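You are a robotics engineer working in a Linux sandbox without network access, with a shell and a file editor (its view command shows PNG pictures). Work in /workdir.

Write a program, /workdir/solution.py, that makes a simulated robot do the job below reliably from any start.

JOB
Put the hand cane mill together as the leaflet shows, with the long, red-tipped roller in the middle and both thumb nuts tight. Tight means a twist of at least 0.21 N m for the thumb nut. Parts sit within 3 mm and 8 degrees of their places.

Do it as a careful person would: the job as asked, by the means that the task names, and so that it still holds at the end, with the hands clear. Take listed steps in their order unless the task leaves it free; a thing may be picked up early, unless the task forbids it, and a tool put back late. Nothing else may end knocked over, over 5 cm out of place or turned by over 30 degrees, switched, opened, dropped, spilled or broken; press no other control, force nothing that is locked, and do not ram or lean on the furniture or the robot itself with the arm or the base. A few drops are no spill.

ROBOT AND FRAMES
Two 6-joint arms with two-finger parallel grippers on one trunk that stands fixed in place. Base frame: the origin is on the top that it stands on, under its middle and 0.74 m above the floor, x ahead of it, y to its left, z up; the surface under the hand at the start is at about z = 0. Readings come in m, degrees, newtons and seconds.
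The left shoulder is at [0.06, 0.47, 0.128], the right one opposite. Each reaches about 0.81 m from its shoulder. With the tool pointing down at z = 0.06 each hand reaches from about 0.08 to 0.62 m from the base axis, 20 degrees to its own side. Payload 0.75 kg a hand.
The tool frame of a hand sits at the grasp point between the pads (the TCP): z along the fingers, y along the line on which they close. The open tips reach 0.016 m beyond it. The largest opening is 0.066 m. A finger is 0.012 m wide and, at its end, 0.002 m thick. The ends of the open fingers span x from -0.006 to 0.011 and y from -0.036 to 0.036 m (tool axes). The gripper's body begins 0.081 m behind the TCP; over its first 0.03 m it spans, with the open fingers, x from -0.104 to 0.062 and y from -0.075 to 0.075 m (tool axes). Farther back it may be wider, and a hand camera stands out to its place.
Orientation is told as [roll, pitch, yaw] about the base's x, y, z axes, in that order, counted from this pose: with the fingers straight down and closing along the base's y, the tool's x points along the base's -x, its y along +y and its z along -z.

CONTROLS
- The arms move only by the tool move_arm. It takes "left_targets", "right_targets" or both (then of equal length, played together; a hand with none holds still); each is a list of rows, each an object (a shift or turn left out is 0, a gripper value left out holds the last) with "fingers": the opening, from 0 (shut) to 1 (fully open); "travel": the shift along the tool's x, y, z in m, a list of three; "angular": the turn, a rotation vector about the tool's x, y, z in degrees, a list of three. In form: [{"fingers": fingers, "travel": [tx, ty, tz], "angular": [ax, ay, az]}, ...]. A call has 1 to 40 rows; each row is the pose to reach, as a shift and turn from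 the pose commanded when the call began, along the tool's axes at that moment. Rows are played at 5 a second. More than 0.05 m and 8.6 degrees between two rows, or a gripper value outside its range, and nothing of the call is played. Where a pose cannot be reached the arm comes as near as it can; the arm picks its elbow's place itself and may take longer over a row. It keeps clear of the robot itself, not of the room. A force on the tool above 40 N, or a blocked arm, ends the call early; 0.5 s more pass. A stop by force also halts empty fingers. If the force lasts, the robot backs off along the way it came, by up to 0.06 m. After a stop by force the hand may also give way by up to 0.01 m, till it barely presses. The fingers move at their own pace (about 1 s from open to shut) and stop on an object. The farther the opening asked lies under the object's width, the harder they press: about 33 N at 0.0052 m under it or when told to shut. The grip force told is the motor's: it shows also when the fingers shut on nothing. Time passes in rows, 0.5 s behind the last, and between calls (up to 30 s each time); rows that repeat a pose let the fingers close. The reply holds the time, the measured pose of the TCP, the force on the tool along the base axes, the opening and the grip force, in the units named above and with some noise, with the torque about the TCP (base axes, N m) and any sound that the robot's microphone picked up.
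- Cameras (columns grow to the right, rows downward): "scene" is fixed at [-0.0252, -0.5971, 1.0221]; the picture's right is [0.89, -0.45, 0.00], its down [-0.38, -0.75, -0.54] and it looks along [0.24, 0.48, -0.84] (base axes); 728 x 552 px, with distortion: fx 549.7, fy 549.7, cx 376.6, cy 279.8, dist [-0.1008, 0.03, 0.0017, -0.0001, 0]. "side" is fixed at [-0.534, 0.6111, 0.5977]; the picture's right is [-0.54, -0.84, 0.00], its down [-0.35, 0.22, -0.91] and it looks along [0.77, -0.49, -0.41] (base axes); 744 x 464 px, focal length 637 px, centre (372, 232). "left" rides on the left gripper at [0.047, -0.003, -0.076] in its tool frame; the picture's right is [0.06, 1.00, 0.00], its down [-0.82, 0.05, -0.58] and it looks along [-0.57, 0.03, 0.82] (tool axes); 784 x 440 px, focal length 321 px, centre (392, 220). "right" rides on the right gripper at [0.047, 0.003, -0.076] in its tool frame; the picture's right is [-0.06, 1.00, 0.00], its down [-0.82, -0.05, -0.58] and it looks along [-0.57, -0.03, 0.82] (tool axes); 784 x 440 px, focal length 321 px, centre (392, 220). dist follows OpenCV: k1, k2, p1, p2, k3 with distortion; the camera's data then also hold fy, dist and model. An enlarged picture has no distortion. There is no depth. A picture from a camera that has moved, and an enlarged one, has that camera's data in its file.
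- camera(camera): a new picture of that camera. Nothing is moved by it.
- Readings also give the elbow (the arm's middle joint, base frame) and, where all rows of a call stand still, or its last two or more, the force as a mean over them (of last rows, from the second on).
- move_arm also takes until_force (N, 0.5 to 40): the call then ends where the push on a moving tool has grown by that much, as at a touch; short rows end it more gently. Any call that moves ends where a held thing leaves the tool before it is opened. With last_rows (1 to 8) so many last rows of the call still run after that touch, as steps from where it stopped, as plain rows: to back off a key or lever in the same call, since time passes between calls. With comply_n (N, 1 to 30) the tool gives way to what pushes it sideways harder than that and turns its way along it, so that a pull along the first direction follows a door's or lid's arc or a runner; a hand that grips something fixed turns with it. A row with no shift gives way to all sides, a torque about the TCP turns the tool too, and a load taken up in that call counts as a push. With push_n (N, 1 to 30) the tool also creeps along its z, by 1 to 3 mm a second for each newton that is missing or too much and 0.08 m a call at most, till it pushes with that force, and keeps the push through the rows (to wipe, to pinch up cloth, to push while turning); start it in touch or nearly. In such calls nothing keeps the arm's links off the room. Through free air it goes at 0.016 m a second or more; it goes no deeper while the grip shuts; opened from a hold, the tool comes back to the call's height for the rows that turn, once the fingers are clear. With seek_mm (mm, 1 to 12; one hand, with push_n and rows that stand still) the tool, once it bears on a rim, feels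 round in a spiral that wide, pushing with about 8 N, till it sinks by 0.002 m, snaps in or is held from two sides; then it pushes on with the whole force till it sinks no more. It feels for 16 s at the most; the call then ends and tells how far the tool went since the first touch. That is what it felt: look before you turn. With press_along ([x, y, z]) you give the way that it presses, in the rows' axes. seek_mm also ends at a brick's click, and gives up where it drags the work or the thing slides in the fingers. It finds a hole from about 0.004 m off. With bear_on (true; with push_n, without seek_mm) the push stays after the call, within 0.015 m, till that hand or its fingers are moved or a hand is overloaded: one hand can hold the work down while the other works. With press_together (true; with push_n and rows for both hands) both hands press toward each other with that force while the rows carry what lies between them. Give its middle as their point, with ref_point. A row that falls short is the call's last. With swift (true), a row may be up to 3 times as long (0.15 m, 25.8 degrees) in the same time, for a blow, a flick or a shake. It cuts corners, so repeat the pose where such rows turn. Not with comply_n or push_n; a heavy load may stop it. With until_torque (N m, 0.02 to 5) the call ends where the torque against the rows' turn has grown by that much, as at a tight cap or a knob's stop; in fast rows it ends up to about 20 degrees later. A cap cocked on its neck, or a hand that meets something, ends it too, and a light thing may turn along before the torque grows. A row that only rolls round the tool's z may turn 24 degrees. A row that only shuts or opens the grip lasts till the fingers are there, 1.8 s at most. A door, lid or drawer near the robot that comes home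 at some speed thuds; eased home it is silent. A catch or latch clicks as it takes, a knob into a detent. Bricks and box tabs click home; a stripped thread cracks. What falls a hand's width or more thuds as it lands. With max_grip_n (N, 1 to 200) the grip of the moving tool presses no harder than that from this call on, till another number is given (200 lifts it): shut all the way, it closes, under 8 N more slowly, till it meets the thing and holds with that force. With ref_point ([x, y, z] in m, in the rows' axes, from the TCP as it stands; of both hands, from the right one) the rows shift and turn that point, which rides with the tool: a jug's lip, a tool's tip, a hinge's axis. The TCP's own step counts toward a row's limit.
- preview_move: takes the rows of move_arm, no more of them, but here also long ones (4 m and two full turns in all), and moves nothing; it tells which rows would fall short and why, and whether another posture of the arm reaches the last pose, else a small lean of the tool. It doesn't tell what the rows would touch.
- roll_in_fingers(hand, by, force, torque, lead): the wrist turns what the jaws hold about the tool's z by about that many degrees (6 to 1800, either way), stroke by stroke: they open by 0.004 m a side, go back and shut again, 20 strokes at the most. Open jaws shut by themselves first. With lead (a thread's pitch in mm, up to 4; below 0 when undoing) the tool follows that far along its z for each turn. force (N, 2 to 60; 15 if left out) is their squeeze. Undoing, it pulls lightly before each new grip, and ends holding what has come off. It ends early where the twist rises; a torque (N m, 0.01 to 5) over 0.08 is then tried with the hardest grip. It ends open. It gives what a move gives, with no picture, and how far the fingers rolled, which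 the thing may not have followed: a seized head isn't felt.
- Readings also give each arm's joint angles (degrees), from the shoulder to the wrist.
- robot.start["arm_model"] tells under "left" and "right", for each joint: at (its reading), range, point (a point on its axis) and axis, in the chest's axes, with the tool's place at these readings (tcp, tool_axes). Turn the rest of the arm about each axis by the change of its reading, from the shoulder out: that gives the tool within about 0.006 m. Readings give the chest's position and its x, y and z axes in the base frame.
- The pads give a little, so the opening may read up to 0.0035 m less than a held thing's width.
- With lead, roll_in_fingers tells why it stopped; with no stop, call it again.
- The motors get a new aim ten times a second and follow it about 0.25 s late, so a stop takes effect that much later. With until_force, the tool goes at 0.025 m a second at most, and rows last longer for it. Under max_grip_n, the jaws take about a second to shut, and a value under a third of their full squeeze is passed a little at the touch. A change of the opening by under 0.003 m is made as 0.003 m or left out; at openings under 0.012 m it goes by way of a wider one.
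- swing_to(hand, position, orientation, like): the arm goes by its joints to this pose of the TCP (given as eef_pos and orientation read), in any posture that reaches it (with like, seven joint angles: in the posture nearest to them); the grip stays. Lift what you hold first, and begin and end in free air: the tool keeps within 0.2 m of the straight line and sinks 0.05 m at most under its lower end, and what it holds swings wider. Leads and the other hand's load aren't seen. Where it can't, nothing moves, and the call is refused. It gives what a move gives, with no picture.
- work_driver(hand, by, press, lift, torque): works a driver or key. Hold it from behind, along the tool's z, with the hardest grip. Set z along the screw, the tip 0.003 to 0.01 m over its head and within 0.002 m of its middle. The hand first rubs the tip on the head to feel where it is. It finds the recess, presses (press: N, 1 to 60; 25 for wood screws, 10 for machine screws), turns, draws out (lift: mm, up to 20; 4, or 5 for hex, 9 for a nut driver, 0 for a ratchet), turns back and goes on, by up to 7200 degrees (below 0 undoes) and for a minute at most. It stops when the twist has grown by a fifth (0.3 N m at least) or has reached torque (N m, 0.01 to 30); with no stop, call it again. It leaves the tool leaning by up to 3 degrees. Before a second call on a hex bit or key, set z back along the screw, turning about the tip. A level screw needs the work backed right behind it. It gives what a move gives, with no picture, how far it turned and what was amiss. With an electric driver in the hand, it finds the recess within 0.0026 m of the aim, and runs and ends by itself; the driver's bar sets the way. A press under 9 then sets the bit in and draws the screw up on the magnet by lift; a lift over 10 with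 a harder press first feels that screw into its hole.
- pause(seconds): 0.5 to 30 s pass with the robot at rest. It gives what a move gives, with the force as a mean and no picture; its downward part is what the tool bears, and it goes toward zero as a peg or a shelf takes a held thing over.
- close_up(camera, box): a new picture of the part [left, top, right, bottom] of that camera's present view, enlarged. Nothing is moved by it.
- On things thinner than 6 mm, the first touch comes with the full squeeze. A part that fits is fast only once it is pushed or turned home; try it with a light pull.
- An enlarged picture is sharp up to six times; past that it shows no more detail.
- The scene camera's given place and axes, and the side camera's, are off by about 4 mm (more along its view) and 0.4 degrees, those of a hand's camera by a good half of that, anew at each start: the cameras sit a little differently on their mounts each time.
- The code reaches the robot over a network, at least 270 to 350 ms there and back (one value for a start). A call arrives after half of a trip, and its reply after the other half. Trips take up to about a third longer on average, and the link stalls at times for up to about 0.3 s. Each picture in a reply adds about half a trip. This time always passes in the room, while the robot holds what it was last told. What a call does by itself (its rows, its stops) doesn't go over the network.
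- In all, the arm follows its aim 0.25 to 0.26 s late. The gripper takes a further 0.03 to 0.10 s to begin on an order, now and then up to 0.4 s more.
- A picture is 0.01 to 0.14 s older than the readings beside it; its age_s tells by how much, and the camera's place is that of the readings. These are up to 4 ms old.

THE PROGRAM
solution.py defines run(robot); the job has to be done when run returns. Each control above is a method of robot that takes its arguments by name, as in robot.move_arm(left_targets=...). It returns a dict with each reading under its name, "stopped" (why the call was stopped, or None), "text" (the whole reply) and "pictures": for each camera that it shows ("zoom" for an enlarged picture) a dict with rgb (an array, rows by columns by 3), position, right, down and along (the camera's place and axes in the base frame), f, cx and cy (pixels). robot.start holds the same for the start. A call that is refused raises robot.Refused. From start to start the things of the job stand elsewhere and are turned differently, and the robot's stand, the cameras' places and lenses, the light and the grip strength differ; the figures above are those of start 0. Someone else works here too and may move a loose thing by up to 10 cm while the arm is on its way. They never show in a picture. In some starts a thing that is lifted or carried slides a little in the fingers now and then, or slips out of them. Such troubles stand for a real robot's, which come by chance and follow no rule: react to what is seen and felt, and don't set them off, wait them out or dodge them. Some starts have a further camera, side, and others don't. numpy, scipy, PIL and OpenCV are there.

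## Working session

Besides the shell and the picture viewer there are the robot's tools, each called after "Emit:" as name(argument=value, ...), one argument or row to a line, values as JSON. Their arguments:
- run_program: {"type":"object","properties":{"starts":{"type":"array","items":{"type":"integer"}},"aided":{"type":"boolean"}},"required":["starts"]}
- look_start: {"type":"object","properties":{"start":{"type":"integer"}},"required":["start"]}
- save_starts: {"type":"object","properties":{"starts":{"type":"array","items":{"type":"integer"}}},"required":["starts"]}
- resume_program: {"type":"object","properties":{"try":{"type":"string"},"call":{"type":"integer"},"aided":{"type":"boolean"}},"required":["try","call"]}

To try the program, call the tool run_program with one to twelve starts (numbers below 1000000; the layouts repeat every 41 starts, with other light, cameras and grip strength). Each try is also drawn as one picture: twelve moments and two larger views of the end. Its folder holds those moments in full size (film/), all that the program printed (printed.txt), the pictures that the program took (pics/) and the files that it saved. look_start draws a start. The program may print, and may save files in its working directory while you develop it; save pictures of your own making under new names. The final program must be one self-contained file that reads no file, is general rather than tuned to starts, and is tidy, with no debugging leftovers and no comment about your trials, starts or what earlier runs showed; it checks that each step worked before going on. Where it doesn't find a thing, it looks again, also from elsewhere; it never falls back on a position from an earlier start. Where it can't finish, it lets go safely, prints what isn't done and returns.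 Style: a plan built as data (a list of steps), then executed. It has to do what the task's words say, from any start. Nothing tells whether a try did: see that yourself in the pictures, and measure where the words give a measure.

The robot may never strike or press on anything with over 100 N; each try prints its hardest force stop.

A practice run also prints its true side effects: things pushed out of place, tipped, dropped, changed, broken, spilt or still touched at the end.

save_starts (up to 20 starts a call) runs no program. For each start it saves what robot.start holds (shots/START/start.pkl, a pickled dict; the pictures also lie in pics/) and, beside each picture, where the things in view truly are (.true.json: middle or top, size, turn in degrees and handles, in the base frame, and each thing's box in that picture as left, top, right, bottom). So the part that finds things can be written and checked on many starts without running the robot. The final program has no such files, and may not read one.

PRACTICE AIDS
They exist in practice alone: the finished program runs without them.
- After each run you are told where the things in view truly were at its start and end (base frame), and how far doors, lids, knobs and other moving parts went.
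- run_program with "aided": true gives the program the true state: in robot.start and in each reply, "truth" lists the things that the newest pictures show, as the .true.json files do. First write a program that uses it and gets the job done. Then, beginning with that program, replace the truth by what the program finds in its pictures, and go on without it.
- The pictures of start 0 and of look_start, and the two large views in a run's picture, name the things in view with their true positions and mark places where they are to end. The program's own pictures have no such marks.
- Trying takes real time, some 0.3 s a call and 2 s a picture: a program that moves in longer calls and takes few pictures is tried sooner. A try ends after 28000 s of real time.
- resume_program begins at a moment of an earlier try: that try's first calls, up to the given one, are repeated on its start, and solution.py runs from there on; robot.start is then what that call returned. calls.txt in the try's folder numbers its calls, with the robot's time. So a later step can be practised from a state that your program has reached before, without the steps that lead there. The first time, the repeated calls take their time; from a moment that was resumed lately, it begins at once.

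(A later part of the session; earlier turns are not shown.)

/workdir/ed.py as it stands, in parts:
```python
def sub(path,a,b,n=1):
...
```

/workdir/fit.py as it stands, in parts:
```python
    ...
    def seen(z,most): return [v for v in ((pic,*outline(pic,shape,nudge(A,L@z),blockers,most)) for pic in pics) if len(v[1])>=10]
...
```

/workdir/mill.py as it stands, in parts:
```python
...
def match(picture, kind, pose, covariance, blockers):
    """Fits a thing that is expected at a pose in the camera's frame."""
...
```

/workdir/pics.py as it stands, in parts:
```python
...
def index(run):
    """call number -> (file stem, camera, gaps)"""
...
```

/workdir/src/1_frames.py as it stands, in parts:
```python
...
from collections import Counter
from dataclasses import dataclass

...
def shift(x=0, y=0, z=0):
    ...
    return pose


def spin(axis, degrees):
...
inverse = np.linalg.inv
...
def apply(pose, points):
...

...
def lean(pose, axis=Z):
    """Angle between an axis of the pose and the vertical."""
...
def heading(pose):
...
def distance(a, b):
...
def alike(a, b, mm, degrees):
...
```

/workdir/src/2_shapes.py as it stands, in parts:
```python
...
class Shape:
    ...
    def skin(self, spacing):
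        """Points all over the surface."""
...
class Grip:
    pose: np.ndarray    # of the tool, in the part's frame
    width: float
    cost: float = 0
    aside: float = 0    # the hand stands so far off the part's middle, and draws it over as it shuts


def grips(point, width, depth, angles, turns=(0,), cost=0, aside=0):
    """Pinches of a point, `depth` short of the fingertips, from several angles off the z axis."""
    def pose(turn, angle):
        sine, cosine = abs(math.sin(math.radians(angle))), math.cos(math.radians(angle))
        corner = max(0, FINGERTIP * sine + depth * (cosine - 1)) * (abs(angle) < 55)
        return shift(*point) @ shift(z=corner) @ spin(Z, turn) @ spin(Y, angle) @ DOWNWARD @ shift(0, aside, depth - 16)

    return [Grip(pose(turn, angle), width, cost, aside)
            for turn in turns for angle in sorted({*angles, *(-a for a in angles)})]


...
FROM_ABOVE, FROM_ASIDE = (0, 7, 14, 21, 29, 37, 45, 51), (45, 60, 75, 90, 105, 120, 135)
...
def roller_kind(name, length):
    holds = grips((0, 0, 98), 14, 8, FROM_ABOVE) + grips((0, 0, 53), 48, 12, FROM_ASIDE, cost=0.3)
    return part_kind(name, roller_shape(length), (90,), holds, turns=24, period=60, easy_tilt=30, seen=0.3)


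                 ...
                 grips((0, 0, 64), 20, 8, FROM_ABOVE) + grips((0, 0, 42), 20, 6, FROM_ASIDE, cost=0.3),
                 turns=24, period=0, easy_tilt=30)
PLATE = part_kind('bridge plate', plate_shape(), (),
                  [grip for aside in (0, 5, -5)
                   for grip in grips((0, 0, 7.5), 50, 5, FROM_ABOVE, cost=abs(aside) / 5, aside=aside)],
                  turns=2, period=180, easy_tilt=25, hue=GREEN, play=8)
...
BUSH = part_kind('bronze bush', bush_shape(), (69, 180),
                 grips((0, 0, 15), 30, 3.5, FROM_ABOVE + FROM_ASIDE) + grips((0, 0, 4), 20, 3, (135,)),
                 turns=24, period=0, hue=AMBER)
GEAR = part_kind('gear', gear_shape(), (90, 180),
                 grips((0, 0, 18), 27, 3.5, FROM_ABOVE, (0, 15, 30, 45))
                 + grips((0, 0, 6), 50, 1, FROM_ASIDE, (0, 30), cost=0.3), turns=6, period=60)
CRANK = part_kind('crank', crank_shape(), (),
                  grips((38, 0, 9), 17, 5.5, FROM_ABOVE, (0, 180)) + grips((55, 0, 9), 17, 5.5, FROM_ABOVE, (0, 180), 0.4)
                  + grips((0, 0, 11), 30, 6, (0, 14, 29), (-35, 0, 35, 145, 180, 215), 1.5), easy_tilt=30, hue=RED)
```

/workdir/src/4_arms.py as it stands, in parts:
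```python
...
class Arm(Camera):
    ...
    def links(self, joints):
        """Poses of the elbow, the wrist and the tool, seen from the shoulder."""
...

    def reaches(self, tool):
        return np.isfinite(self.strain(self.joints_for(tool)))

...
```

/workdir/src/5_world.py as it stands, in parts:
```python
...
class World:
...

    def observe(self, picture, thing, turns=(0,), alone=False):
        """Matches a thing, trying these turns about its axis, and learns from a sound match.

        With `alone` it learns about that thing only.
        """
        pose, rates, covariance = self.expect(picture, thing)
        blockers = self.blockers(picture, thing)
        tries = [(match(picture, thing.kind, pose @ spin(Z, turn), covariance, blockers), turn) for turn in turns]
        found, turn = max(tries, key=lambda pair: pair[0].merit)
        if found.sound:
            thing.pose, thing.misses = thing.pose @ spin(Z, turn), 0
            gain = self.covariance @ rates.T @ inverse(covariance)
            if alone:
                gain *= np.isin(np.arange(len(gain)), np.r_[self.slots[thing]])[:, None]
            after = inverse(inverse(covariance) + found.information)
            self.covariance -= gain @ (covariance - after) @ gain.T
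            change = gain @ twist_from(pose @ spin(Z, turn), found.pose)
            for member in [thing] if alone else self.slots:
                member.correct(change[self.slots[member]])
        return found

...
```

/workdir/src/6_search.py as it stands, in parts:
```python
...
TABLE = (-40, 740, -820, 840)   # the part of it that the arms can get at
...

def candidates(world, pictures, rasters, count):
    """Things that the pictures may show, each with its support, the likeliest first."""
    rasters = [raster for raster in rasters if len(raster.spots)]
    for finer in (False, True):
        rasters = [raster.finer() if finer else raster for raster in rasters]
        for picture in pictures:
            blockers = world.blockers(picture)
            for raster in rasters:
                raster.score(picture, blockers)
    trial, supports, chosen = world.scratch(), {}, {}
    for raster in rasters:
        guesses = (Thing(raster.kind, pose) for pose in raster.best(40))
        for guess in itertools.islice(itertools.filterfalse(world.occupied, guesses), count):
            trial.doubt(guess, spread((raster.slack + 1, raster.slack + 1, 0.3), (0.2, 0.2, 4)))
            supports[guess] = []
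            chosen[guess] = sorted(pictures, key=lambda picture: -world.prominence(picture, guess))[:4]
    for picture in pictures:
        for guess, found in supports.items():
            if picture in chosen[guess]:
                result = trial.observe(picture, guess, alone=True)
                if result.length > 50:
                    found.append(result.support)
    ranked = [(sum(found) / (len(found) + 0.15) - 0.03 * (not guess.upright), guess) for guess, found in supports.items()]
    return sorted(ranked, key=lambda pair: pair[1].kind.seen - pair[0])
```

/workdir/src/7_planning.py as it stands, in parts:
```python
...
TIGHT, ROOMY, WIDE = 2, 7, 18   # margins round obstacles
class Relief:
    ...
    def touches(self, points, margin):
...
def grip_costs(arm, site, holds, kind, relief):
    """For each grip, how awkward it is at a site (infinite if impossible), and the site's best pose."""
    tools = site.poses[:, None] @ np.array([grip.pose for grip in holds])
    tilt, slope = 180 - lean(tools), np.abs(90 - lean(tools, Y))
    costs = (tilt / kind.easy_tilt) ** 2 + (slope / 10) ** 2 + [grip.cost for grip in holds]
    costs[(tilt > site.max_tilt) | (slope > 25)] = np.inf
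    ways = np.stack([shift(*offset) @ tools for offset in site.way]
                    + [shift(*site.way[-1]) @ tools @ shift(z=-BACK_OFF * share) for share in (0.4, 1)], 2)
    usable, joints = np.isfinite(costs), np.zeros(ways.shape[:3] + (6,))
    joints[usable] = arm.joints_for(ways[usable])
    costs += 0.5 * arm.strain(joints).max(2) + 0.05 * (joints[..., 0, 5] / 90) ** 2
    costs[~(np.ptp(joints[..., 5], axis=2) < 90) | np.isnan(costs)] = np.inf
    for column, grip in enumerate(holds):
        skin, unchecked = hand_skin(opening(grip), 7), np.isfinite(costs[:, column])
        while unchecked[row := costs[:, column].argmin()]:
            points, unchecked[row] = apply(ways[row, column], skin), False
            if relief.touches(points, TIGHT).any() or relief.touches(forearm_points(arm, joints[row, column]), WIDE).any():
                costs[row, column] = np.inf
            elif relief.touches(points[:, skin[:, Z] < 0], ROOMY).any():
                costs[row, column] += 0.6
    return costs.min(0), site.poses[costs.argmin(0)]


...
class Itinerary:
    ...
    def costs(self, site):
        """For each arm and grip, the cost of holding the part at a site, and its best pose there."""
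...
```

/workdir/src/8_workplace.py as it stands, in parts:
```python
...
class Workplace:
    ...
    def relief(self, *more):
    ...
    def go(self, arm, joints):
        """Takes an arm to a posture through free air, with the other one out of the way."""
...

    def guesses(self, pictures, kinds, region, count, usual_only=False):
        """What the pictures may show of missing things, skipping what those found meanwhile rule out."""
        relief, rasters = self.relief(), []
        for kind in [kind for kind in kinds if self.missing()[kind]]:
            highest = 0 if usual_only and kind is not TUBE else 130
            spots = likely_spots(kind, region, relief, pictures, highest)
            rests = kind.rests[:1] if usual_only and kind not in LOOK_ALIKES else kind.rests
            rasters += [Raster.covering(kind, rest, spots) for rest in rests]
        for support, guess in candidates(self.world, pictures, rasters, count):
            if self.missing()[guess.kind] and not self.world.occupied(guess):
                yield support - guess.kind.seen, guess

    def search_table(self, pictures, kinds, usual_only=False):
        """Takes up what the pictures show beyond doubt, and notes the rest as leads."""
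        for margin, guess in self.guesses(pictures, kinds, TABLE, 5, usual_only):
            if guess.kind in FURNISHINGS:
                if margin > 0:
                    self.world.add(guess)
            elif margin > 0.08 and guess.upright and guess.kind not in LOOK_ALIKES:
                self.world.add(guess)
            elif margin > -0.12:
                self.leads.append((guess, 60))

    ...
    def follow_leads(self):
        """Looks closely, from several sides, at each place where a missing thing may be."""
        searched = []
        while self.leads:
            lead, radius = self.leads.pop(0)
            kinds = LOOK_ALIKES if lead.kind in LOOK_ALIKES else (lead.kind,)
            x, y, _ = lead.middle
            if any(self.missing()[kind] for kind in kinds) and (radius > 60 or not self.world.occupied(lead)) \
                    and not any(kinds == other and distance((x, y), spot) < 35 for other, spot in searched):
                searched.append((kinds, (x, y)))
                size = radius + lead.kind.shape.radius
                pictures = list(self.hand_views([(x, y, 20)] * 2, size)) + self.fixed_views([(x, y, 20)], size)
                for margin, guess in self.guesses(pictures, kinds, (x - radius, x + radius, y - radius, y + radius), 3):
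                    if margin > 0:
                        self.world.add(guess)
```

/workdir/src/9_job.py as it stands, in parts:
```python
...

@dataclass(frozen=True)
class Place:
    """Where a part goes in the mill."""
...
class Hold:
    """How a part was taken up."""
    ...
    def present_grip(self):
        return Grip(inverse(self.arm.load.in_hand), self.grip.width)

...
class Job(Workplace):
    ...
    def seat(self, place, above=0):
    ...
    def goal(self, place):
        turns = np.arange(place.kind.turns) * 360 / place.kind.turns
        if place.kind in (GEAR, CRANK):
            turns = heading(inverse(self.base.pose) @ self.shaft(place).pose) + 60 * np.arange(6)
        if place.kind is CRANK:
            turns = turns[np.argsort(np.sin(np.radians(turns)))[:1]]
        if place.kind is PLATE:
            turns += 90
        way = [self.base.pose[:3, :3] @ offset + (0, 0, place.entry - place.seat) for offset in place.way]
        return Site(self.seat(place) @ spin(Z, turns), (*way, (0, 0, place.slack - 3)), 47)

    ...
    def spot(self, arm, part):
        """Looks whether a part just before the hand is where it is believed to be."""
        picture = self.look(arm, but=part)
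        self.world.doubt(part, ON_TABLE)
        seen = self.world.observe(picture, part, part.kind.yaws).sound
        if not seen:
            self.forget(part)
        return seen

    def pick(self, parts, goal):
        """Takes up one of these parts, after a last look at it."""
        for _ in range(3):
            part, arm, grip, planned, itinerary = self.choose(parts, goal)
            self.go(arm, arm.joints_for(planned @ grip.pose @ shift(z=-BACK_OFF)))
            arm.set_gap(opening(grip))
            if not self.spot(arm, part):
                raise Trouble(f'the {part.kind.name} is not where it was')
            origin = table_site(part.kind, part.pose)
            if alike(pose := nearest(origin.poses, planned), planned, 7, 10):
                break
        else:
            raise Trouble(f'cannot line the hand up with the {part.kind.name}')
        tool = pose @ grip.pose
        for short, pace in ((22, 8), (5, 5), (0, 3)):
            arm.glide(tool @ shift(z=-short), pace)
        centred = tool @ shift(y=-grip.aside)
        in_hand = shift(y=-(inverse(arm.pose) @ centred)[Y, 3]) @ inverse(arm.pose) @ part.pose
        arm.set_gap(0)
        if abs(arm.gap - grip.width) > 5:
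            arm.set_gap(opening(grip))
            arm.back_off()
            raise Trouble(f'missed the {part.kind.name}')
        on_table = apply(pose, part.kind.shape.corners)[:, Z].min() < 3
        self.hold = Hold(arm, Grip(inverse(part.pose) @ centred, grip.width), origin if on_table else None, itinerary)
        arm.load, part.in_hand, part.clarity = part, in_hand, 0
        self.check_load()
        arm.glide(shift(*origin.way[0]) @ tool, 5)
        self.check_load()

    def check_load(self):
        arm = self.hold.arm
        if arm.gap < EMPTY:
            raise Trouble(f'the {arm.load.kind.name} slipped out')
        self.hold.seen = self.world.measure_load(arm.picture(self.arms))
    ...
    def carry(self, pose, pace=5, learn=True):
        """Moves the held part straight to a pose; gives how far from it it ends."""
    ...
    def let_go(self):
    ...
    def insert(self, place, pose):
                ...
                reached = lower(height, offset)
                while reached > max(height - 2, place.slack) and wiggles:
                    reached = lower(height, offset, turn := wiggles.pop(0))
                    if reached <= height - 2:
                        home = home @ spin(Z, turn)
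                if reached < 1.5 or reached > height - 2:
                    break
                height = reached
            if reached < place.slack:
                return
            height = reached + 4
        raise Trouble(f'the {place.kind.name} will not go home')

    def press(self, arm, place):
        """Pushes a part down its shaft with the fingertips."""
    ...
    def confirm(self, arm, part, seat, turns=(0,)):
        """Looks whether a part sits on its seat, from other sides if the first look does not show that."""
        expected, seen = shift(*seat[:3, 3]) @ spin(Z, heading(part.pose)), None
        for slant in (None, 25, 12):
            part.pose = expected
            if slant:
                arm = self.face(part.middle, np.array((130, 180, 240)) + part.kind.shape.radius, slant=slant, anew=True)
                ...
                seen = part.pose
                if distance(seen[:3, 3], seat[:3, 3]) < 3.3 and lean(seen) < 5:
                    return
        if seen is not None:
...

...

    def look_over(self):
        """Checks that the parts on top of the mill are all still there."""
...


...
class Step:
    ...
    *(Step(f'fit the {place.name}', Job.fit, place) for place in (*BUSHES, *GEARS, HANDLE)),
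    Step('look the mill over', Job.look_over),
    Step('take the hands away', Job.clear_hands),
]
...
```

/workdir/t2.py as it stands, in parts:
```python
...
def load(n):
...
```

```bash
cd /workdir; grep -ho "sound[^']*\|heard[^']*\|microphone[^']*" runs/035_start*/log.txt | sort | uniq -c | head; python3 - <<'E'
from ed import sub
# grips that only hold an upright part
sub('2_shapes.py','''    aside: float = 0    # the hand stands so far off the part's middle, and draws it over as it shuts


def grips(point, width, depth, angles, turns=(0,), cost=0, aside=0):''','''    aside: float = 0        # the hand stands so far off the part's middle, and draws it over as it shuts
    max_lean: float = 180   # a part that leans more would swing round in the fingers


def grips(point, width, depth, angles, turns=(0,), cost=0, aside=0, max_lean=180):''')
sub('2_shapes.py','''    pose: np.ndarray    # of the tool, in the part's frame
    width: float
    cost''','''    pose: np.ndarray        # of the tool, in the part's frame
    width: float
    cost''')
sub('2_shapes.py','Grip(pose(turn, angle), width, cost, aside)','Grip(pose(turn, angle), width, cost, aside, max_lean)')
sub('2_shapes.py','''    holds = grips((0, 0, 98), 14, 8, FROM_ABOVE) + grips((0, 0, 53), 48, 12, FROM_ASIDE, cost=0.3)''',
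'''    holds = grips((0, 0, 98), 14, 8, FROM_ABOVE, max_lean=30) + grips((0, 0, 53), 48, 12, (39, 51, *FROM_ASIDE), cost=0.3)''')
sub('2_shapes.py','''turns=24, period=0, easy_tilt=30)
PLATE''','''turns=24, period=0, easy_tilt=30, seen=0.38)
PLATE''')
sub('7_planning.py','''    costs[(tilt > site.max_tilt) | (slope > 25)] = np.inf''','''    costs[(tilt > site.max_tilt) | (slope > 25) | (lean(site.poses)[:, None] > [grip.max_lean for grip in holds])] = np.inf''')
sub('7_planning.py','''            elif relief.touches(points[:, skin[:, Z] < 0], ROOMY).any():
                costs[row, column] += 0.6''','''            else:
                costs[row, column] += 0.6 * relief.touches(points[:, skin[:, Z] < 0], ROOMY).any()
                costs[row, column] += arm.crowding(joints[row, column, len(site.way) - 1], skin)''')
sub('4_arms.py','''    def reaches(self, tool):''','''    def crowding(self, joints, skin):
        """0 for a hand well away from the arm's own foot, more where the robot may refuse to go."""
        x, y, z = apply(self.links(joints)[-1], skin).T
        return (max(0, 12 - np.maximum(np.hypot(x, y) - 110, z + 53).min()) / 5) ** 2

    def reaches(self, tool):''')
sub('9_job.py','''        return Grip(inverse(self.arm.load.in_hand), self.grip.width)''','''        return replace(self.grip, pose=inverse(self.arm.load.in_hand), cost=0)''')
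sub('9_job.py','''Hold(arm, Grip(inverse(part.pose) @ centred, grip.width), origin''','''Hold(arm, replace(grip, pose=inverse(part.pose) @ centred), origin''')
sub('1_frames.py','from dataclasses import dataclass','from dataclasses import dataclass, replace')
# close looks try the turns of hexagons, teeth and lobes
sub('6_search.py','''def candidates(world, pictures, rasters, count):''','''def candidates(world, pictures, rasters, count, close=False):''')
sub('6_search.py','''trial.observe(picture, guess, alone=True)''','''trial.observe(picture, guess, guess.kind.yaws if close else (0,), alone=True)''')
sub('8_workplace.py','''    def guesses(self, pictures, kinds, region, count, usual_only=False):''','''    def guesses(self, pictures, kinds, region, usual_only=False):''')
sub('8_workplace.py','''        for support, guess in candidates(self.world, pictures, rasters, count):''','''        close = region is not TABLE
        for support, guess in candidates(self.world, pictures, rasters, 3 if close else 5, close):''')
sub('8_workplace.py','self.guesses(pictures, kinds, TABLE, 5, usual_only)','self.guesses(pictures, kinds, TABLE, usual_only)')
sub('8_workplace.py','(x - radius, x + radius, y - radius, y + radius), 3)','(x - radius, x + radius, y - radius, y + radius))')
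sub('8_workplace.py','elif margin > -0.12:','elif margin > -0.45 * guess.kind.seen:')
# benefit of the doubt in the last look
sub('5_world.py','''    def observe(self, picture, thing, turns=(0,), alone=False):
        """Matches a thing, trying these turns about its axis, and learns from a sound match.

        With `alone` it learns about that thing only.
        """''','''    def observe(self, picture, thing, turns=(0,), alone=False, credit=0):
        """Matches a thing, trying these turns about its axis, and learns from a sound match.

        With `alone` it learns about that thing only.  A match right where it is expected gets `credit` more support.
        """''')
sub('5_world.py','''        if found.sound:
            thing.pose, thing.misses''','''        found.support += credit * (found.surprise < 1.8)
        if found.sound:
            thing.pose, thing.misses''')
sub('9_job.py','''        seen = self.world.observe(picture, part, part.kind.yaws).sound''','''        seen = self.world.observe(picture, part, part.kind.yaws, credit=0.25 * part.kind.seen).sound''')
# seat checked before letting go; no press on the crank; its direction is checked
sub('9_job.py','''        if place.kind is CRANK:
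            self.carry(self.seat(place, 1) @ spin(Z, -90), learn=False)
        arm, part = self.let_go()
        if place.on_shaft:
            self.press(arm, place)
        self.confirm(arm, part, self.seat(place))''','''        seat = self.seat(place) @ spin(Z, -90)
        if place.kind is CRANK:
            self.carry(shift(z=1) @ seat, learn=False)
        arm, part = self.let_go()
        if place.kind in (BUSH, GEAR):
            self.press(arm, place)
        self.confirm(arm, part, seat)''')
sub('9_job.py','''            if reached < place.slack:
                return
            height = reached + 4
        raise''','''            self.check_load()
            held = self.hold.arm.pose @ self.hold.arm.load.in_hand
            if reached < place.slack:
                if distance(held[:3, 3], home[:3, 3]) < place.slack + 4 and lean(held) < 8:
                    return
                break
            height = held[Z, 3] - home[Z, 3] + 4
        raise''')
sub('9_job.py','''                if distance(seen[:3, 3], seat[:3, 3]) < 3.3 and lean(seen) < 5:
                    return''','''                if alike(seen, seat if part.kind is CRANK else shift(*seat[:3, 3]) @ spin(Z, heading(seen)), 3.3, 5):
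                    return''')
s=open('src/9_job.py').read()
a=s.index('    def look_over'); b=s.index('@dataclass(frozen=True)\nclass Step')
s=s[:a].rstrip()+'\n\n\n'+s[b:]
s=s.replace("    Step('look the mill over', Job.look_over),\n",'')
open('src/9_job.py','w').write(s)
E
python3 build.py; cat dry.py | head -70
```

```text
import sys,time
from mock import *
import mill as m
B={}
for ks,b in (((0,1,3,8,17,19,23),(300,-50)),((2,9),(300,150)),((4,10,18,21,25),(300,-150)),((5,7,11,14,24,27),(300,50)),((6,15,28,29),(300,0)),((12,26),(250,0)),((13,),(200,-50)),((16,),(200,-150)),((20,),(250,-50)),((22,),(250,-100))):
    for k in ks: B[k]=b
import json; LF={**json.load(open('/workdir/tmp/l1.json')),**json.load(open('/workdir/tmp/l2.json'))}
class R: support=.7; sound=True
m.World.observe=lambda *a,**k:R; m.World.learn=lambda *a,**k:None; m.World.measure_load=lambda *a:True
m.Camera.picture=lambda *a:None; m.Workplace.close_up=lambda *a:None
LOG=[]
_c=Job.choose
def choose(s,*p):
    r=_c(s,*p); s.robot.width=r[2].width; LOG.append(f"{'' if p[1] else '*'+r[0].kind.name[-4:]}{r[1].name[0]}{180-lean(r[2].pose):.0f}"); return r
Job.choose=choose
Mock.pause=lambda s,seconds:s.reply()
def roll(s,gap,deg,**k):
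    s.send([s.aim@spin(Z,a) for a in np.linspace(0,deg,int(abs(deg)/8)+2)[1:]][:20]) if abs(deg)<20 else None
    return None if 'until_torque' in k else .5 if gap==0 else 0
Arm.roll=roll
def dry(n,verbose=False,mirror=False):
    st,th=shots(n); rb=Mock(st); job=Job(rb,PLAN); rb.width=20
    m.print=lambda *a,**k:LOG.append('['+str(a[0])[10:]+']')
    if n==21: th=th+[dict(name='thumb nut',centre=[.2,-.45,.009],yaw=0,tilt=0)]
    seed_truth(job,th,B[n]); t0=time.time(); out=[]; m.ATTEMPTS=2
    l=LF[str(n)]; job.world.of_kind(LEAFLET)[0].pose=shift(l[0],l[1])@spin(Z,l[2]); job.inventory=Counter(t.kind for t in job.world.things)
    for a in job.arms: a.swing(PARKED)
    for step in PLAN[2:]:
        LOG.clear(); ok=job.attempt(step); out.append('>'.join(LOG))
        if not ok:
            out.append('FAILED'); k=step.place.kind; P=job.loose(k); it=Itinerary(k,job.goal(step.place),job.arms,job.relief(),all(p.upright for p in P))
            for p in P: c=it.costs(table_site(k,p.pose))[0]; out.append(f"\n   at {p.pose[:3,3]} {heading(p.pose):.0f} start {c.min(1)} direct {it.direct.min(1)} relays {len(it.relays[0])} {np.isfinite(it.relays[2]).sum()}")
            break
    print(n,B[n],len(th),' '.join(filter(None,out)),'t',round(rb.t),'calls',rb.calls,'cpu',round(time.time()-t0),flush=True)
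    return job
if __name__=='__main__':
    for n in sys.argv[1:]: dry(int(n))
```

```bash
cd /workdir; (python3 dry.py $(seq 0 14) > tmp/d1.txt 2>&1 &) ; python3 dry.py $(seq 15 29) > tmp/d2.txt 2>&1; sleep 20; cut -c1-210 tmp/d1.txt tmp/d2.txt
```

```text
0 (300, -50) 16 *bushl0 r0 l0 l21 l0 l7>r7 r0 r14 r7 l14 l0 l7>r0 r0 r7 r14 r0 t 1183 calls 412 cpu 17
1 (300, -50) 16 *later0 l14 l0 l45>r7 l0 l0>r0 r0 r14 r0 r7 l7 l0>r0 r0 r7 r14 r0 t 1248 calls 435 cpu 22
2 (300, 150) 16 [fit the middle roller: cannot get at a long roller]>[fit the middle roller: cannot get at a long roller] FAILED 
   at [228.18 544.89  23.9 ] -67 start [inf inf] direct [0.   1.33] relays 68 68 t 4 calls 3 cpu 5
3 (300, -50) 16 l14 l0 l21 l0 l0>r7 r0 r14 r0 r7 l7 r21 r0 r7 r14 r0 t 1040 calls 372 cpu 13
4 (300, -150) 16 r21 l21 l21>r7 r14 r21 r0 r0 r21 r0 l0>r0 l0>r0 r0 r0 r0 r0 t 1149 calls 408 cpu 15
5 (300, 50) 16 l0 l0 l0 l0 l7>r7 r14 r7>l7 r21 l0 l0 l0 r14 r7>l7 l21 r14 t 1165 calls 409 cpu 19
6 (300, 0) 16 l45 l0 l45>r0 l0 l0>r7 r7 l0 r0 l7 l14 l135>l45 r7 r14 r0 r0 t 1220 calls 419 cpu 22
7 (300, 50) 16 l75>l45 l0 l0 l0 l0>r0 l7 r7>l7 r0 l0 l0 l7 l14 l14 r7 r14 t 1198 calls 418 cpu 21
8 (300, -50) 16 l14 l0 l21 l0 l0>r7 r0 r14 r0 l14 l14 r21 r0 r7 r14 r0 t 1072 calls 375 cpu 15
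9 (300, 150) 16 l0 l45>l0 l75>l45>l0 l0 l0 l0 l7 r14 l0 l0 l14 l0 r0>l0 r7>l0 r0>l7 t 1328 calls 464 cpu 29
10 (300, -150) 16 l0>r7 l21 l14>r7 r14 l0>r0 r0 r0 r0 r0 l7>r0 l14>r0 r0 r0 r7 r0 t 1280 calls 449 cpu 18
11 (300, 50) 16 l0 l0 l0 l0 l0>r0 l7 r0>l0 r0 l0 l0 l0 r14 l14 r14 r14 t 1166 calls 403 cpu 15
12 (250, 0) 16 l0 l0 l7 l0 l0>r0 r0 r0>l0 r29 l0 l0 l7 r0 r7 r29 r0>r0 t 1126 calls 403 cpu 19
13 (200, -50) 16 *gearr21 l14 l14 l45>r7 l0 l0>r0 r0 l7 r0 l7 l7 l7>r0 r0 r0 r0 r14>r0 t 1261 calls 442 cpu 21
15 (300, 0) 16 l45 l0 l14 l0 l7>r0 r7 r0>l0 r7 l7 l0 l14 r7 r14 r7 r0 t 1108 calls 390 cpu 17
16 (200, -150) 16 *gearr37>*gearr14 r7 l21 l0>r7 r7 r14 r0 r0 r0 r7 l0>r0 l0>r0 r0 r0 r0 r0 t 1260 calls 448 cpu 21
17 (300, -50) 16 l14 l0 l21 l0 l0>r0 r0 r14 r0 r7 l7 l0>r0 r0 l7 r0 r0 t 1138 calls 396 cpu 14
18 (300, -150) 16 l0>r7 l21 l45>r7 r14 l0>r0 r0 r0 r0 r14 l0>r0 l14>r0 r0 r0 r7 r0 t 1295 calls 452 cpu 19
19 (300, -50) 16 l14 l0 l21 l0 l0>r7 r0 r14 r0 r7 l7 l0>r0 r0 r7 r7 r0 t 1134 calls 397 cpu 14
20 (250, -50) 16 l7 l0 l14 l0 l0>r0 r0 r7 r0 l14 l0 l21 r0 r0 r21 r0 t 1076 calls 374 cpu 14
21 (300, -150) 17 r51>r0 l21 l14>r0 r14 r21 r0 r7 r7 r7 r7 l0>r0 r0 r0 r0 r0 t 1145 calls 410 cpu 17
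22 (250, -100) 16 r14 l7 l7>r7 l7 l0>r0 r0 r0 r0 l0>r0 l7 l37 r0 r0 r7 r0 t 1243 calls 421 cpu 17
23 (300, -50) 16 l21 l0 l21 l0 l0>r0 r0 l7 r0 r7 l7 l21>r7 r0 r7 r0 r0 t 1119 calls 396 cpu 15
24 (300, 50) 16 l0 l0 l45>l0 l0 l0>r0 r14 l14 r21 l0 l0 l0 l7 r7>l7 r7 r7 t 1157 calls 410 cpu 18
25 (300, -150) 16 r45 l21 l7>r7 r14 r21 r0 r0 r0 l0>r0 l7>r0 r21 r0 r0 r0 r7 t 1163 calls 411 cpu 18
26 (250, 0) 16 * nutr51 l0 l0 l45>r0 l0 l7>r0 r0 l7 r7 l0 l14 l14 r0 r7 r21 r0 t 1203 calls 416 cpu 18
27 (300, 50) 16 l0 l0 l7 l0 l7>r7 l21 r0>l7 r21 l0 l0 l7 r14 r0>l7 r21 r7 t 1218 calls 420 cpu 16
28 (300, 0) 16 l7 l0 l14 l0 l7>r0 l7 r7>l7 r0 l7 l0 l14 r7 r14 r0 r0 t 1137 calls 395 cpu 14
29 (300, 0) 16 l7 l0 l14 l0 l0>r7 r7 r7>l7 r21 l7 l0 l14 r7 r14 r21 r0 t 1115 calls 393 cpu 13
```

```bash
cd /workdir && cat tmp/d1.txt | tail -30 && wc -l src/*.py
```

```text
0 (300, -50) 16 *bushl0 r0 l0 l21 l0 l7>r7 r0 r14 r7 l14 l0 l7>r0 r0 r7 r14 r0 t 1183 calls 412 cpu 17
1 (300, -50) 16 *later0 l14 l0 l45>r7 l0 l0>r0 r0 r14 r0 r7 l7 l0>r0 r0 r7 r14 r0 t 1248 calls 435 cpu 22
2 (300, 150) 16 [fit the middle roller: cannot get at a long roller]>[fit the middle roller: cannot get at a long roller] FAILED 
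   at [228.18 544.89  23.9 ] -67 start [inf inf] direct [0.   1.33] relays 68 68 t 4 calls 3 cpu 5
3 (300, -50) 16 l14 l0 l21 l0 l0>r7 r0 r14 r0 r7 l7 r21 r0 r7 r14 r0 t 1040 calls 372 cpu 13
4 (300, -150) 16 r21 l21 l21>r7 r14 r21 r0 r0 r21 r0 l0>r0 l0>r0 r0 r0 r0 r0 t 1149 calls 408 cpu 15
5 (300, 50) 16 l0 l0 l0 l0 l7>r7 r14 r7>l7 r21 l0 l0 l0 r14 r7>l7 l21 r14 t 1165 calls 409 cpu 19
6 (300, 0) 16 l45 l0 l45>r0 l0 l0>r7 r7 l0 r0 l7 l14 l135>l45 r7 r14 r0 r0 t 1220 calls 419 cpu 22
7 (300, 50) 16 l75>l45 l0 l0 l0 l0>r0 l7 r7>l7 r0 l0 l0 l7 l14 l14 r7 r14 t 1198 calls 418 cpu 21
8 (300, -50) 16 l14 l0 l21 l0 l0>r7 r0 r14 r0 l14 l14 r21 r0 r7 r14 r0 t 1072 calls 375 cpu 15
9 (300, 150) 16 l0 l45>l0 l75>l45>l0 l0 l0 l0 l7 r14 l0 l0 l14 l0 r0>l0 r7>l0 r0>l7 t 1328 calls 464 cpu 29
10 (300, -150) 16 l0>r7 l21 l14>r7 r14 l0>r0 r0 r0 r0 r0 l7>r0 l14>r0 r0 r0 r7 r0 t 1280 calls 449 cpu 18
11 (300, 50) 16 l0 l0 l0 l0 l0>r0 l7 r0>l0 r0 l0 l0 l0 r14 l14 r14 r14 t 1166 calls 403 cpu 15
12 (250, 0) 16 l0 l0 l7 l0 l0>r0 r0 r0>l0 r29 l0 l0 l7 r0 r7 r29 r0>r0 t 1126 calls 403 cpu 19
13 (200, -50) 16 *gearr21 l14 l14 l45>r7 l0 l0>r0 r0 l7 r0 l7 l7 l7>r0 r0 r0 r0 r14>r0 t 1261 calls 442 cpu 21
14 (300, 50) 16 l0 l0 l0 l0 l7>r7 l14 l7 r0 l0 l0 l7 r14 r7>l7 r14 r7 t 1171 calls 401 cpu 16
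   95 src/1_frames.py
  347 src/2_shapes.py
  281 src/3_vision.py
  226 src/4_arms.py
  148 src/5_world.py
  106 src/6_search.py
  236 src/7_planning.py
  206 src/8_workplace.py
  406 src/9_job.py
 2051 total
```

```bash
cd /workdir && cat dev.py build.py dry.py wrapper.py
```

```text
"""development harness: recording, truth, overlays, checkpoints, mock robot"""
import os
for v in ('OMP_NUM_THREADS','OPENBLAS_NUM_THREADS'): os.environ[v]='1'
import sys,pickle,time,traceback,builtins
import numpy as np, cv2
import mill as m
from mill import *
cv2.setNumThreads(1)
np.set_printoptions(suppress=True,linewidth=200,precision=2)
KINDS={k.name:k for k in (BASE,BLOCK,LEAFLET,SHORT,LONG,TUBE,PLATE,NUT,BUSH,GEAR,CRANK)}
class Rec:
    def __init__(s,robot): s.r=robot; s.start=robot.start; s.Refused=robot.Refused; s.n=0; s.truth=robot.start.get('truth'); s.f=open('log.txt','w'); s.last=robot.start; s.wall=time.time()
    def __getattr__(s,n):
        if n.startswith('__'): raise AttributeError(n)
        def f(**k):
            t0=time.time(); r=getattr(s.r,n)(**k); s.n+=1; t1=time.time(); w=f'[{t0-s.wall:.1f}+{t1-t0:.1f}]'; s.wall=t1
            if r.get('truth'): s.truth=r['truth']
            if 'left_eef_pos' in r: s.last=r
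            extra=[l for l in r['text'].split('\n') if not l.startswith(('left_','right_','t:','chest','left joints allow','right joints allow'))] if n not in('camera','close_up') else ''
            h=k.get('hand') or ('left' if 'left_targets' in k else 'right' if 'right_targets' in k else None); info=k.get('camera','')
            if h and h+'_eef_pos' in r: info=f"{h[0]} {np.array(r[h+'_eef_pos'])*1000} {np.array(r[h+'_orientation'])} gap {r[h+'_finger_gap']*1000:.1f} grip {r[h+'_gripper_force']} F {r[h+'_contact_force']}"
            s.f.write(f"{s.n} {w} {n} t={r.get('t')} {info} {r['stopped'] or ''} {extra or ''}\n"); s.f.flush()
            return r
        return f
    def log(s,*a): s.f.write('   '+' '.join(map(str,a))+'\n'); s.f.flush()
def truth_pose(t):
    k=KINDS[t['name']]; c=np.array(t['centre'])*1000
    if t['tilt']<5: return shift(c[0],c[1],22 if k is TUBE and c[2]>50 else 0)@spin(Z,t['yaw'])@shift(-51.5 if k is CRANK else 0)
    return shift(c[0],c[1])@spin(Z,t['yaw'])@min(k.rests,key=lambda r:abs(lean(r)-t['tilt']))
def draw(picture,things,blockers=(),colour=(255,0,255),im=None):
    im=picture.rgb[...,::-1].copy() if im is None else im
    for shape,pose in things:
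        o=Outline(picture,shape,pose,list(blockers),260)
        if len(o.marks):
            for u in o.project(pose)[0]: cv2.circle(im,(int(u[0]*16),int(u[1]*16)),9,colour,-1,cv2.LINE_AA,4)
    return im
STATE=dict(rec=None,pic=None,im=None,k=0,keep=[])
_match=m.match
def flush():
    if STATE['im'] is not None: cv2.imwrite(f"ov/{STATE['k']:03d}.jpg",STATE['im'],[1,88]); STATE['im']=None
def match(picture,kind,pose,cov,blockers):
    r=_match(picture,kind,pose,cov,blockers); rec=STATE['rec']; shape=kind.shape
    if rec and r.length and STATE.get('on',True):
        if STATE['pic'] is not picture: flush(); STATE.update(pic=picture,im=picture.rgb[...,::-1].copy(),k=rec.n)
        name=[k.name for k in KINDS.values() if k.shape is shape]; name=name[0] if name else '?'
        rec.log(f"{name}: sup {r.support:.2f} sur {r.surprise:.1f} len {r.length:.0f} d",twist_from(pose,r.pose)*[1,1,1,57.3,57.3,57.3])
        draw(picture,[(shape,r.pose)],blockers,(255,0,255) if r.support>(KINDS[name].seen if name in KINDS else .4) else (0,255,255),STATE['im'])
    return r
m.match=match
def start(robot):
    rec=STATE['rec']=Rec(robot); os.makedirs('ov',exist_ok=True)
    def pr(*a,**k): builtins.print(*a,**k); rec.log('>',*a)
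    m.print=pr
    return rec
def seed_truth(job,truth,base):
    job.base=job.world.add(Thing(BASE,shift(*base)),spread((10,10,.05),(.01,.01,2)))
    job.world.add(Thing(LEAFLET,shift(base[0]+325,base[1])@spin(Z,-90)))
    for t in truth:
        if t['name']!='leaflet': job.world.add(Thing(KINDS[t['name']],truth_pose(t)),spread((3,3,.1),(.1,.1,2)))
SHAPES=[FINGER,PALM,LIMB,STAND]+[k.shape for k in KINDS.values()]
class P(pickle.Pickler):
    def persistent_id(s,o):
        if isinstance(o,Rec): return ('rec',0)
        if isinstance(o,Relief): o.levels={}
        if isinstance(o,Kind): return ('kind',o.name)
        if isinstance(o,Place): return ('place',o.name)
        if isinstance(o,Shape) and o in SHAPES: return ('shape',SHAPES.index(o))
class U(pickle.Unpickler):
    def persistent_load(s,i): return STATE['rec'] if i[0]=='rec' else KINDS[i[1]] if i[0]=='kind' else SHAPES[i[1]] if i[0]=='shape' else next(t.place for t in PLAN if t.place and t.place.name==i[1])
def checkpoint(job,tag):
    with open(f'ck_{tag}.pkl','wb') as f: P(f).dump(job)
    STATE['rec'].log(f'CHECKPOINT {tag} call {STATE["rec"].n}')
def restore(path): return U(open(path,'rb')).load()


def wrap(cls,name,after):
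    f=getattr(cls,name)
    def g(self,*a,**k):
        r=f(self,*a,**k); after(self,r,*a); return r
    setattr(cls,name,g)
def ang(p): return f"{lean(p):.0f}/{heading(p):.0f}"
def instrument(rec):
    L=rec.log
    wrap(Job,'choose',lambda s,r,*a:L('CHOOSE',r[0].kind.name,r[0].pose[:3,3].round(),ang(r[0].pose),r[1].name,f'angle {180-lean(r[2].pose):.0f} w {r[2].width} tilt {180-lean(r[3]@r[2].pose):.0f}'))
    wrap(Job,'check_load',lambda s,r:L('LOAD',s.hold.seen,twist_from(s.hold.grip.pose,s.hold.present_grip.pose)*[1,1,1,57.3,57.3,57.3],f'gap {s.hold.arm.gap:.1f}'))
    wrap(Job,'carry',lambda s,r,p,*a:L('CARRY',p[:3,3].round(1),'miss',r.round(1)))
    wrap(Job,'confirm',lambda s,r,arm,part,seat,*a:L('SEATED',(part.pose[:3,3]-seat[:3,3]).round(1),ang(part.pose)))
    wrap(Workplace,'forget',lambda s,r,t:L('FORGET',t.kind.name,t.pose[:3,3].round()))
    wrap(World,'add',lambda s,r,t,*a:L('ADD',t.kind.name,t.middle.round(),ang(t.pose)))
    wrap(Arm,'roll',lambda s,r,*a:L('ROLL',a,r))
    c=m.candidates
    def cand(*a):
        on=STATE.get('on',True); STATE['on']=False; r=c(*a); STATE['on']=on
        L('CANDS',' '.join(f"{g.kind.name[0]}{g.kind.name.split()[-1][:2]}{lean(g.pose):.0f}({g.middle[0]:.0f},{g.middle[1]:.0f})={s:.2f}" for s,g in r[:9]),f'cpu {time.process_time():.0f}'); return r
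    m.candidates=cand
def main(robot,first=0,last=99,ck=None):
    rec=start(robot); instrument(rec)
    try:
        job=restore(ck) if ck else Job(rec,PLAN)
        for i,step in list(enumerate(PLAN))[first:last]:
            rec.log('STEP',i,step.title,f'cpu {time.process_time():.0f}')
            if not job.attempt(step):
                checkpoint(job,'fail'); job.give_up(); builtins.print('NOT DONE',step.title); break
            if i: checkpoint(job,i)
        else: builtins.print('DONE')
    except Exception: builtins.print(traceback.format_exc()[-900:])
    builtins.print(rec.n,'calls cpu',round(time.process_time())); flush()
import glob,sys
def text(): return '\n\n'.join(open(f).read() for f in sorted(glob.glob('/workdir/src/*.py')))
if __name__=='__main__':
    open('/workdir/mill.py','w').write(text())
    if 'final' in sys.argv: open('/workdir/solution.py','w').write(text())
import sys,time
from mock import *
import mill as m
B={}
for ks,b in (((0,1,3,8,17,19,23),(300,-50)),((2,9),(300,150)),((4,10,18,21,25),(300,-150)),((5,7,11,14,24,27),(300,50)),((6,15,28,29),(300,0)),((12,26),(250,0)),((13,),(200,-50)),((16,),(200,-150)),((20,),(250,-50)),((22,),(250,-100))):
    for k in ks: B[k]=b
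import json; LF={**json.load(open('/workdir/tmp/l1.json')),**json.load(open('/workdir/tmp/l2.json'))}
class R: support=.7; sound=True
m.World.observe=lambda *a,**k:R; m.World.learn=lambda *a,**k:None; m.World.measure_load=lambda *a:True
m.Camera.picture=lambda *a:None; m.Workplace.close_up=lambda *a:None
LOG=[]
_c=Job.choose
def choose(s,*p):
    r=_c(s,*p); s.robot.width=r[2].width; LOG.append(f"{'' if p[1] else '*'+r[0].kind.name[-4:]}{r[1].name[0]}{180-lean(r[2].pose):.0f}"); return r
Job.choose=choose
Mock.pause=lambda s,seconds:s.reply()
def roll(s,gap,deg,**k):
    s.send([s.aim@spin(Z,a) for a in np.linspace(0,deg,int(abs(deg)/8)+2)[1:]][:20]) if abs(deg)<20 else None
    return None if 'until_torque' in k else .5 if gap==0 else 0
Arm.roll=roll
def dry(n,verbose=False,mirror=False):
    st,th=shots(n); rb=Mock(st); job=Job(rb,PLAN); rb.width=20
    m.print=lambda *a,**k:LOG.append('['+str(a[0])[10:]+']')
    if n==21: th=th+[dict(name='thumb nut',centre=[.2,-.45,.009],yaw=0,tilt=0)]
    seed_truth(job,th,B[n]); t0=time.time(); out=[]; m.ATTEMPTS=2
    l=LF[str(n)]; job.world.of_kind(LEAFLET)[0].pose=shift(l[0],l[1])@spin(Z,l[2]); job.inventory=Counter(t.kind for t in job.world.things)
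    for a in job.arms: a.swing(PARKED)
    for step in PLAN[2:]:
        LOG.clear(); ok=job.attempt(step); out.append('>'.join(LOG))
        if not ok:
            out.append('FAILED'); k=step.place.kind; P=job.loose(k); it=Itinerary(k,job.goal(step.place),job.arms,job.relief(),all(p.upright for p in P))
            for p in P: c=it.costs(table_site(k,p.pose))[0]; out.append(f"\n   at {p.pose[:3,3]} {heading(p.pose):.0f} start {c.min(1)} direct {it.direct.min(1)} relays {len(it.relays[0])} {np.isfinite(it.relays[2]).sum()}")
            break
    print(n,B[n],len(th),' '.join(filter(None,out)),'t',round(rb.t),'calls',rb.calls,'cpu',round(time.time()-t0),flush=True)
    return job
if __name__=='__main__':
    for n in sys.argv[1:]: dry(int(n))
import sys; sys.path.insert(0,'/workdir')
import dev
def run(robot): dev.main(robot)
```

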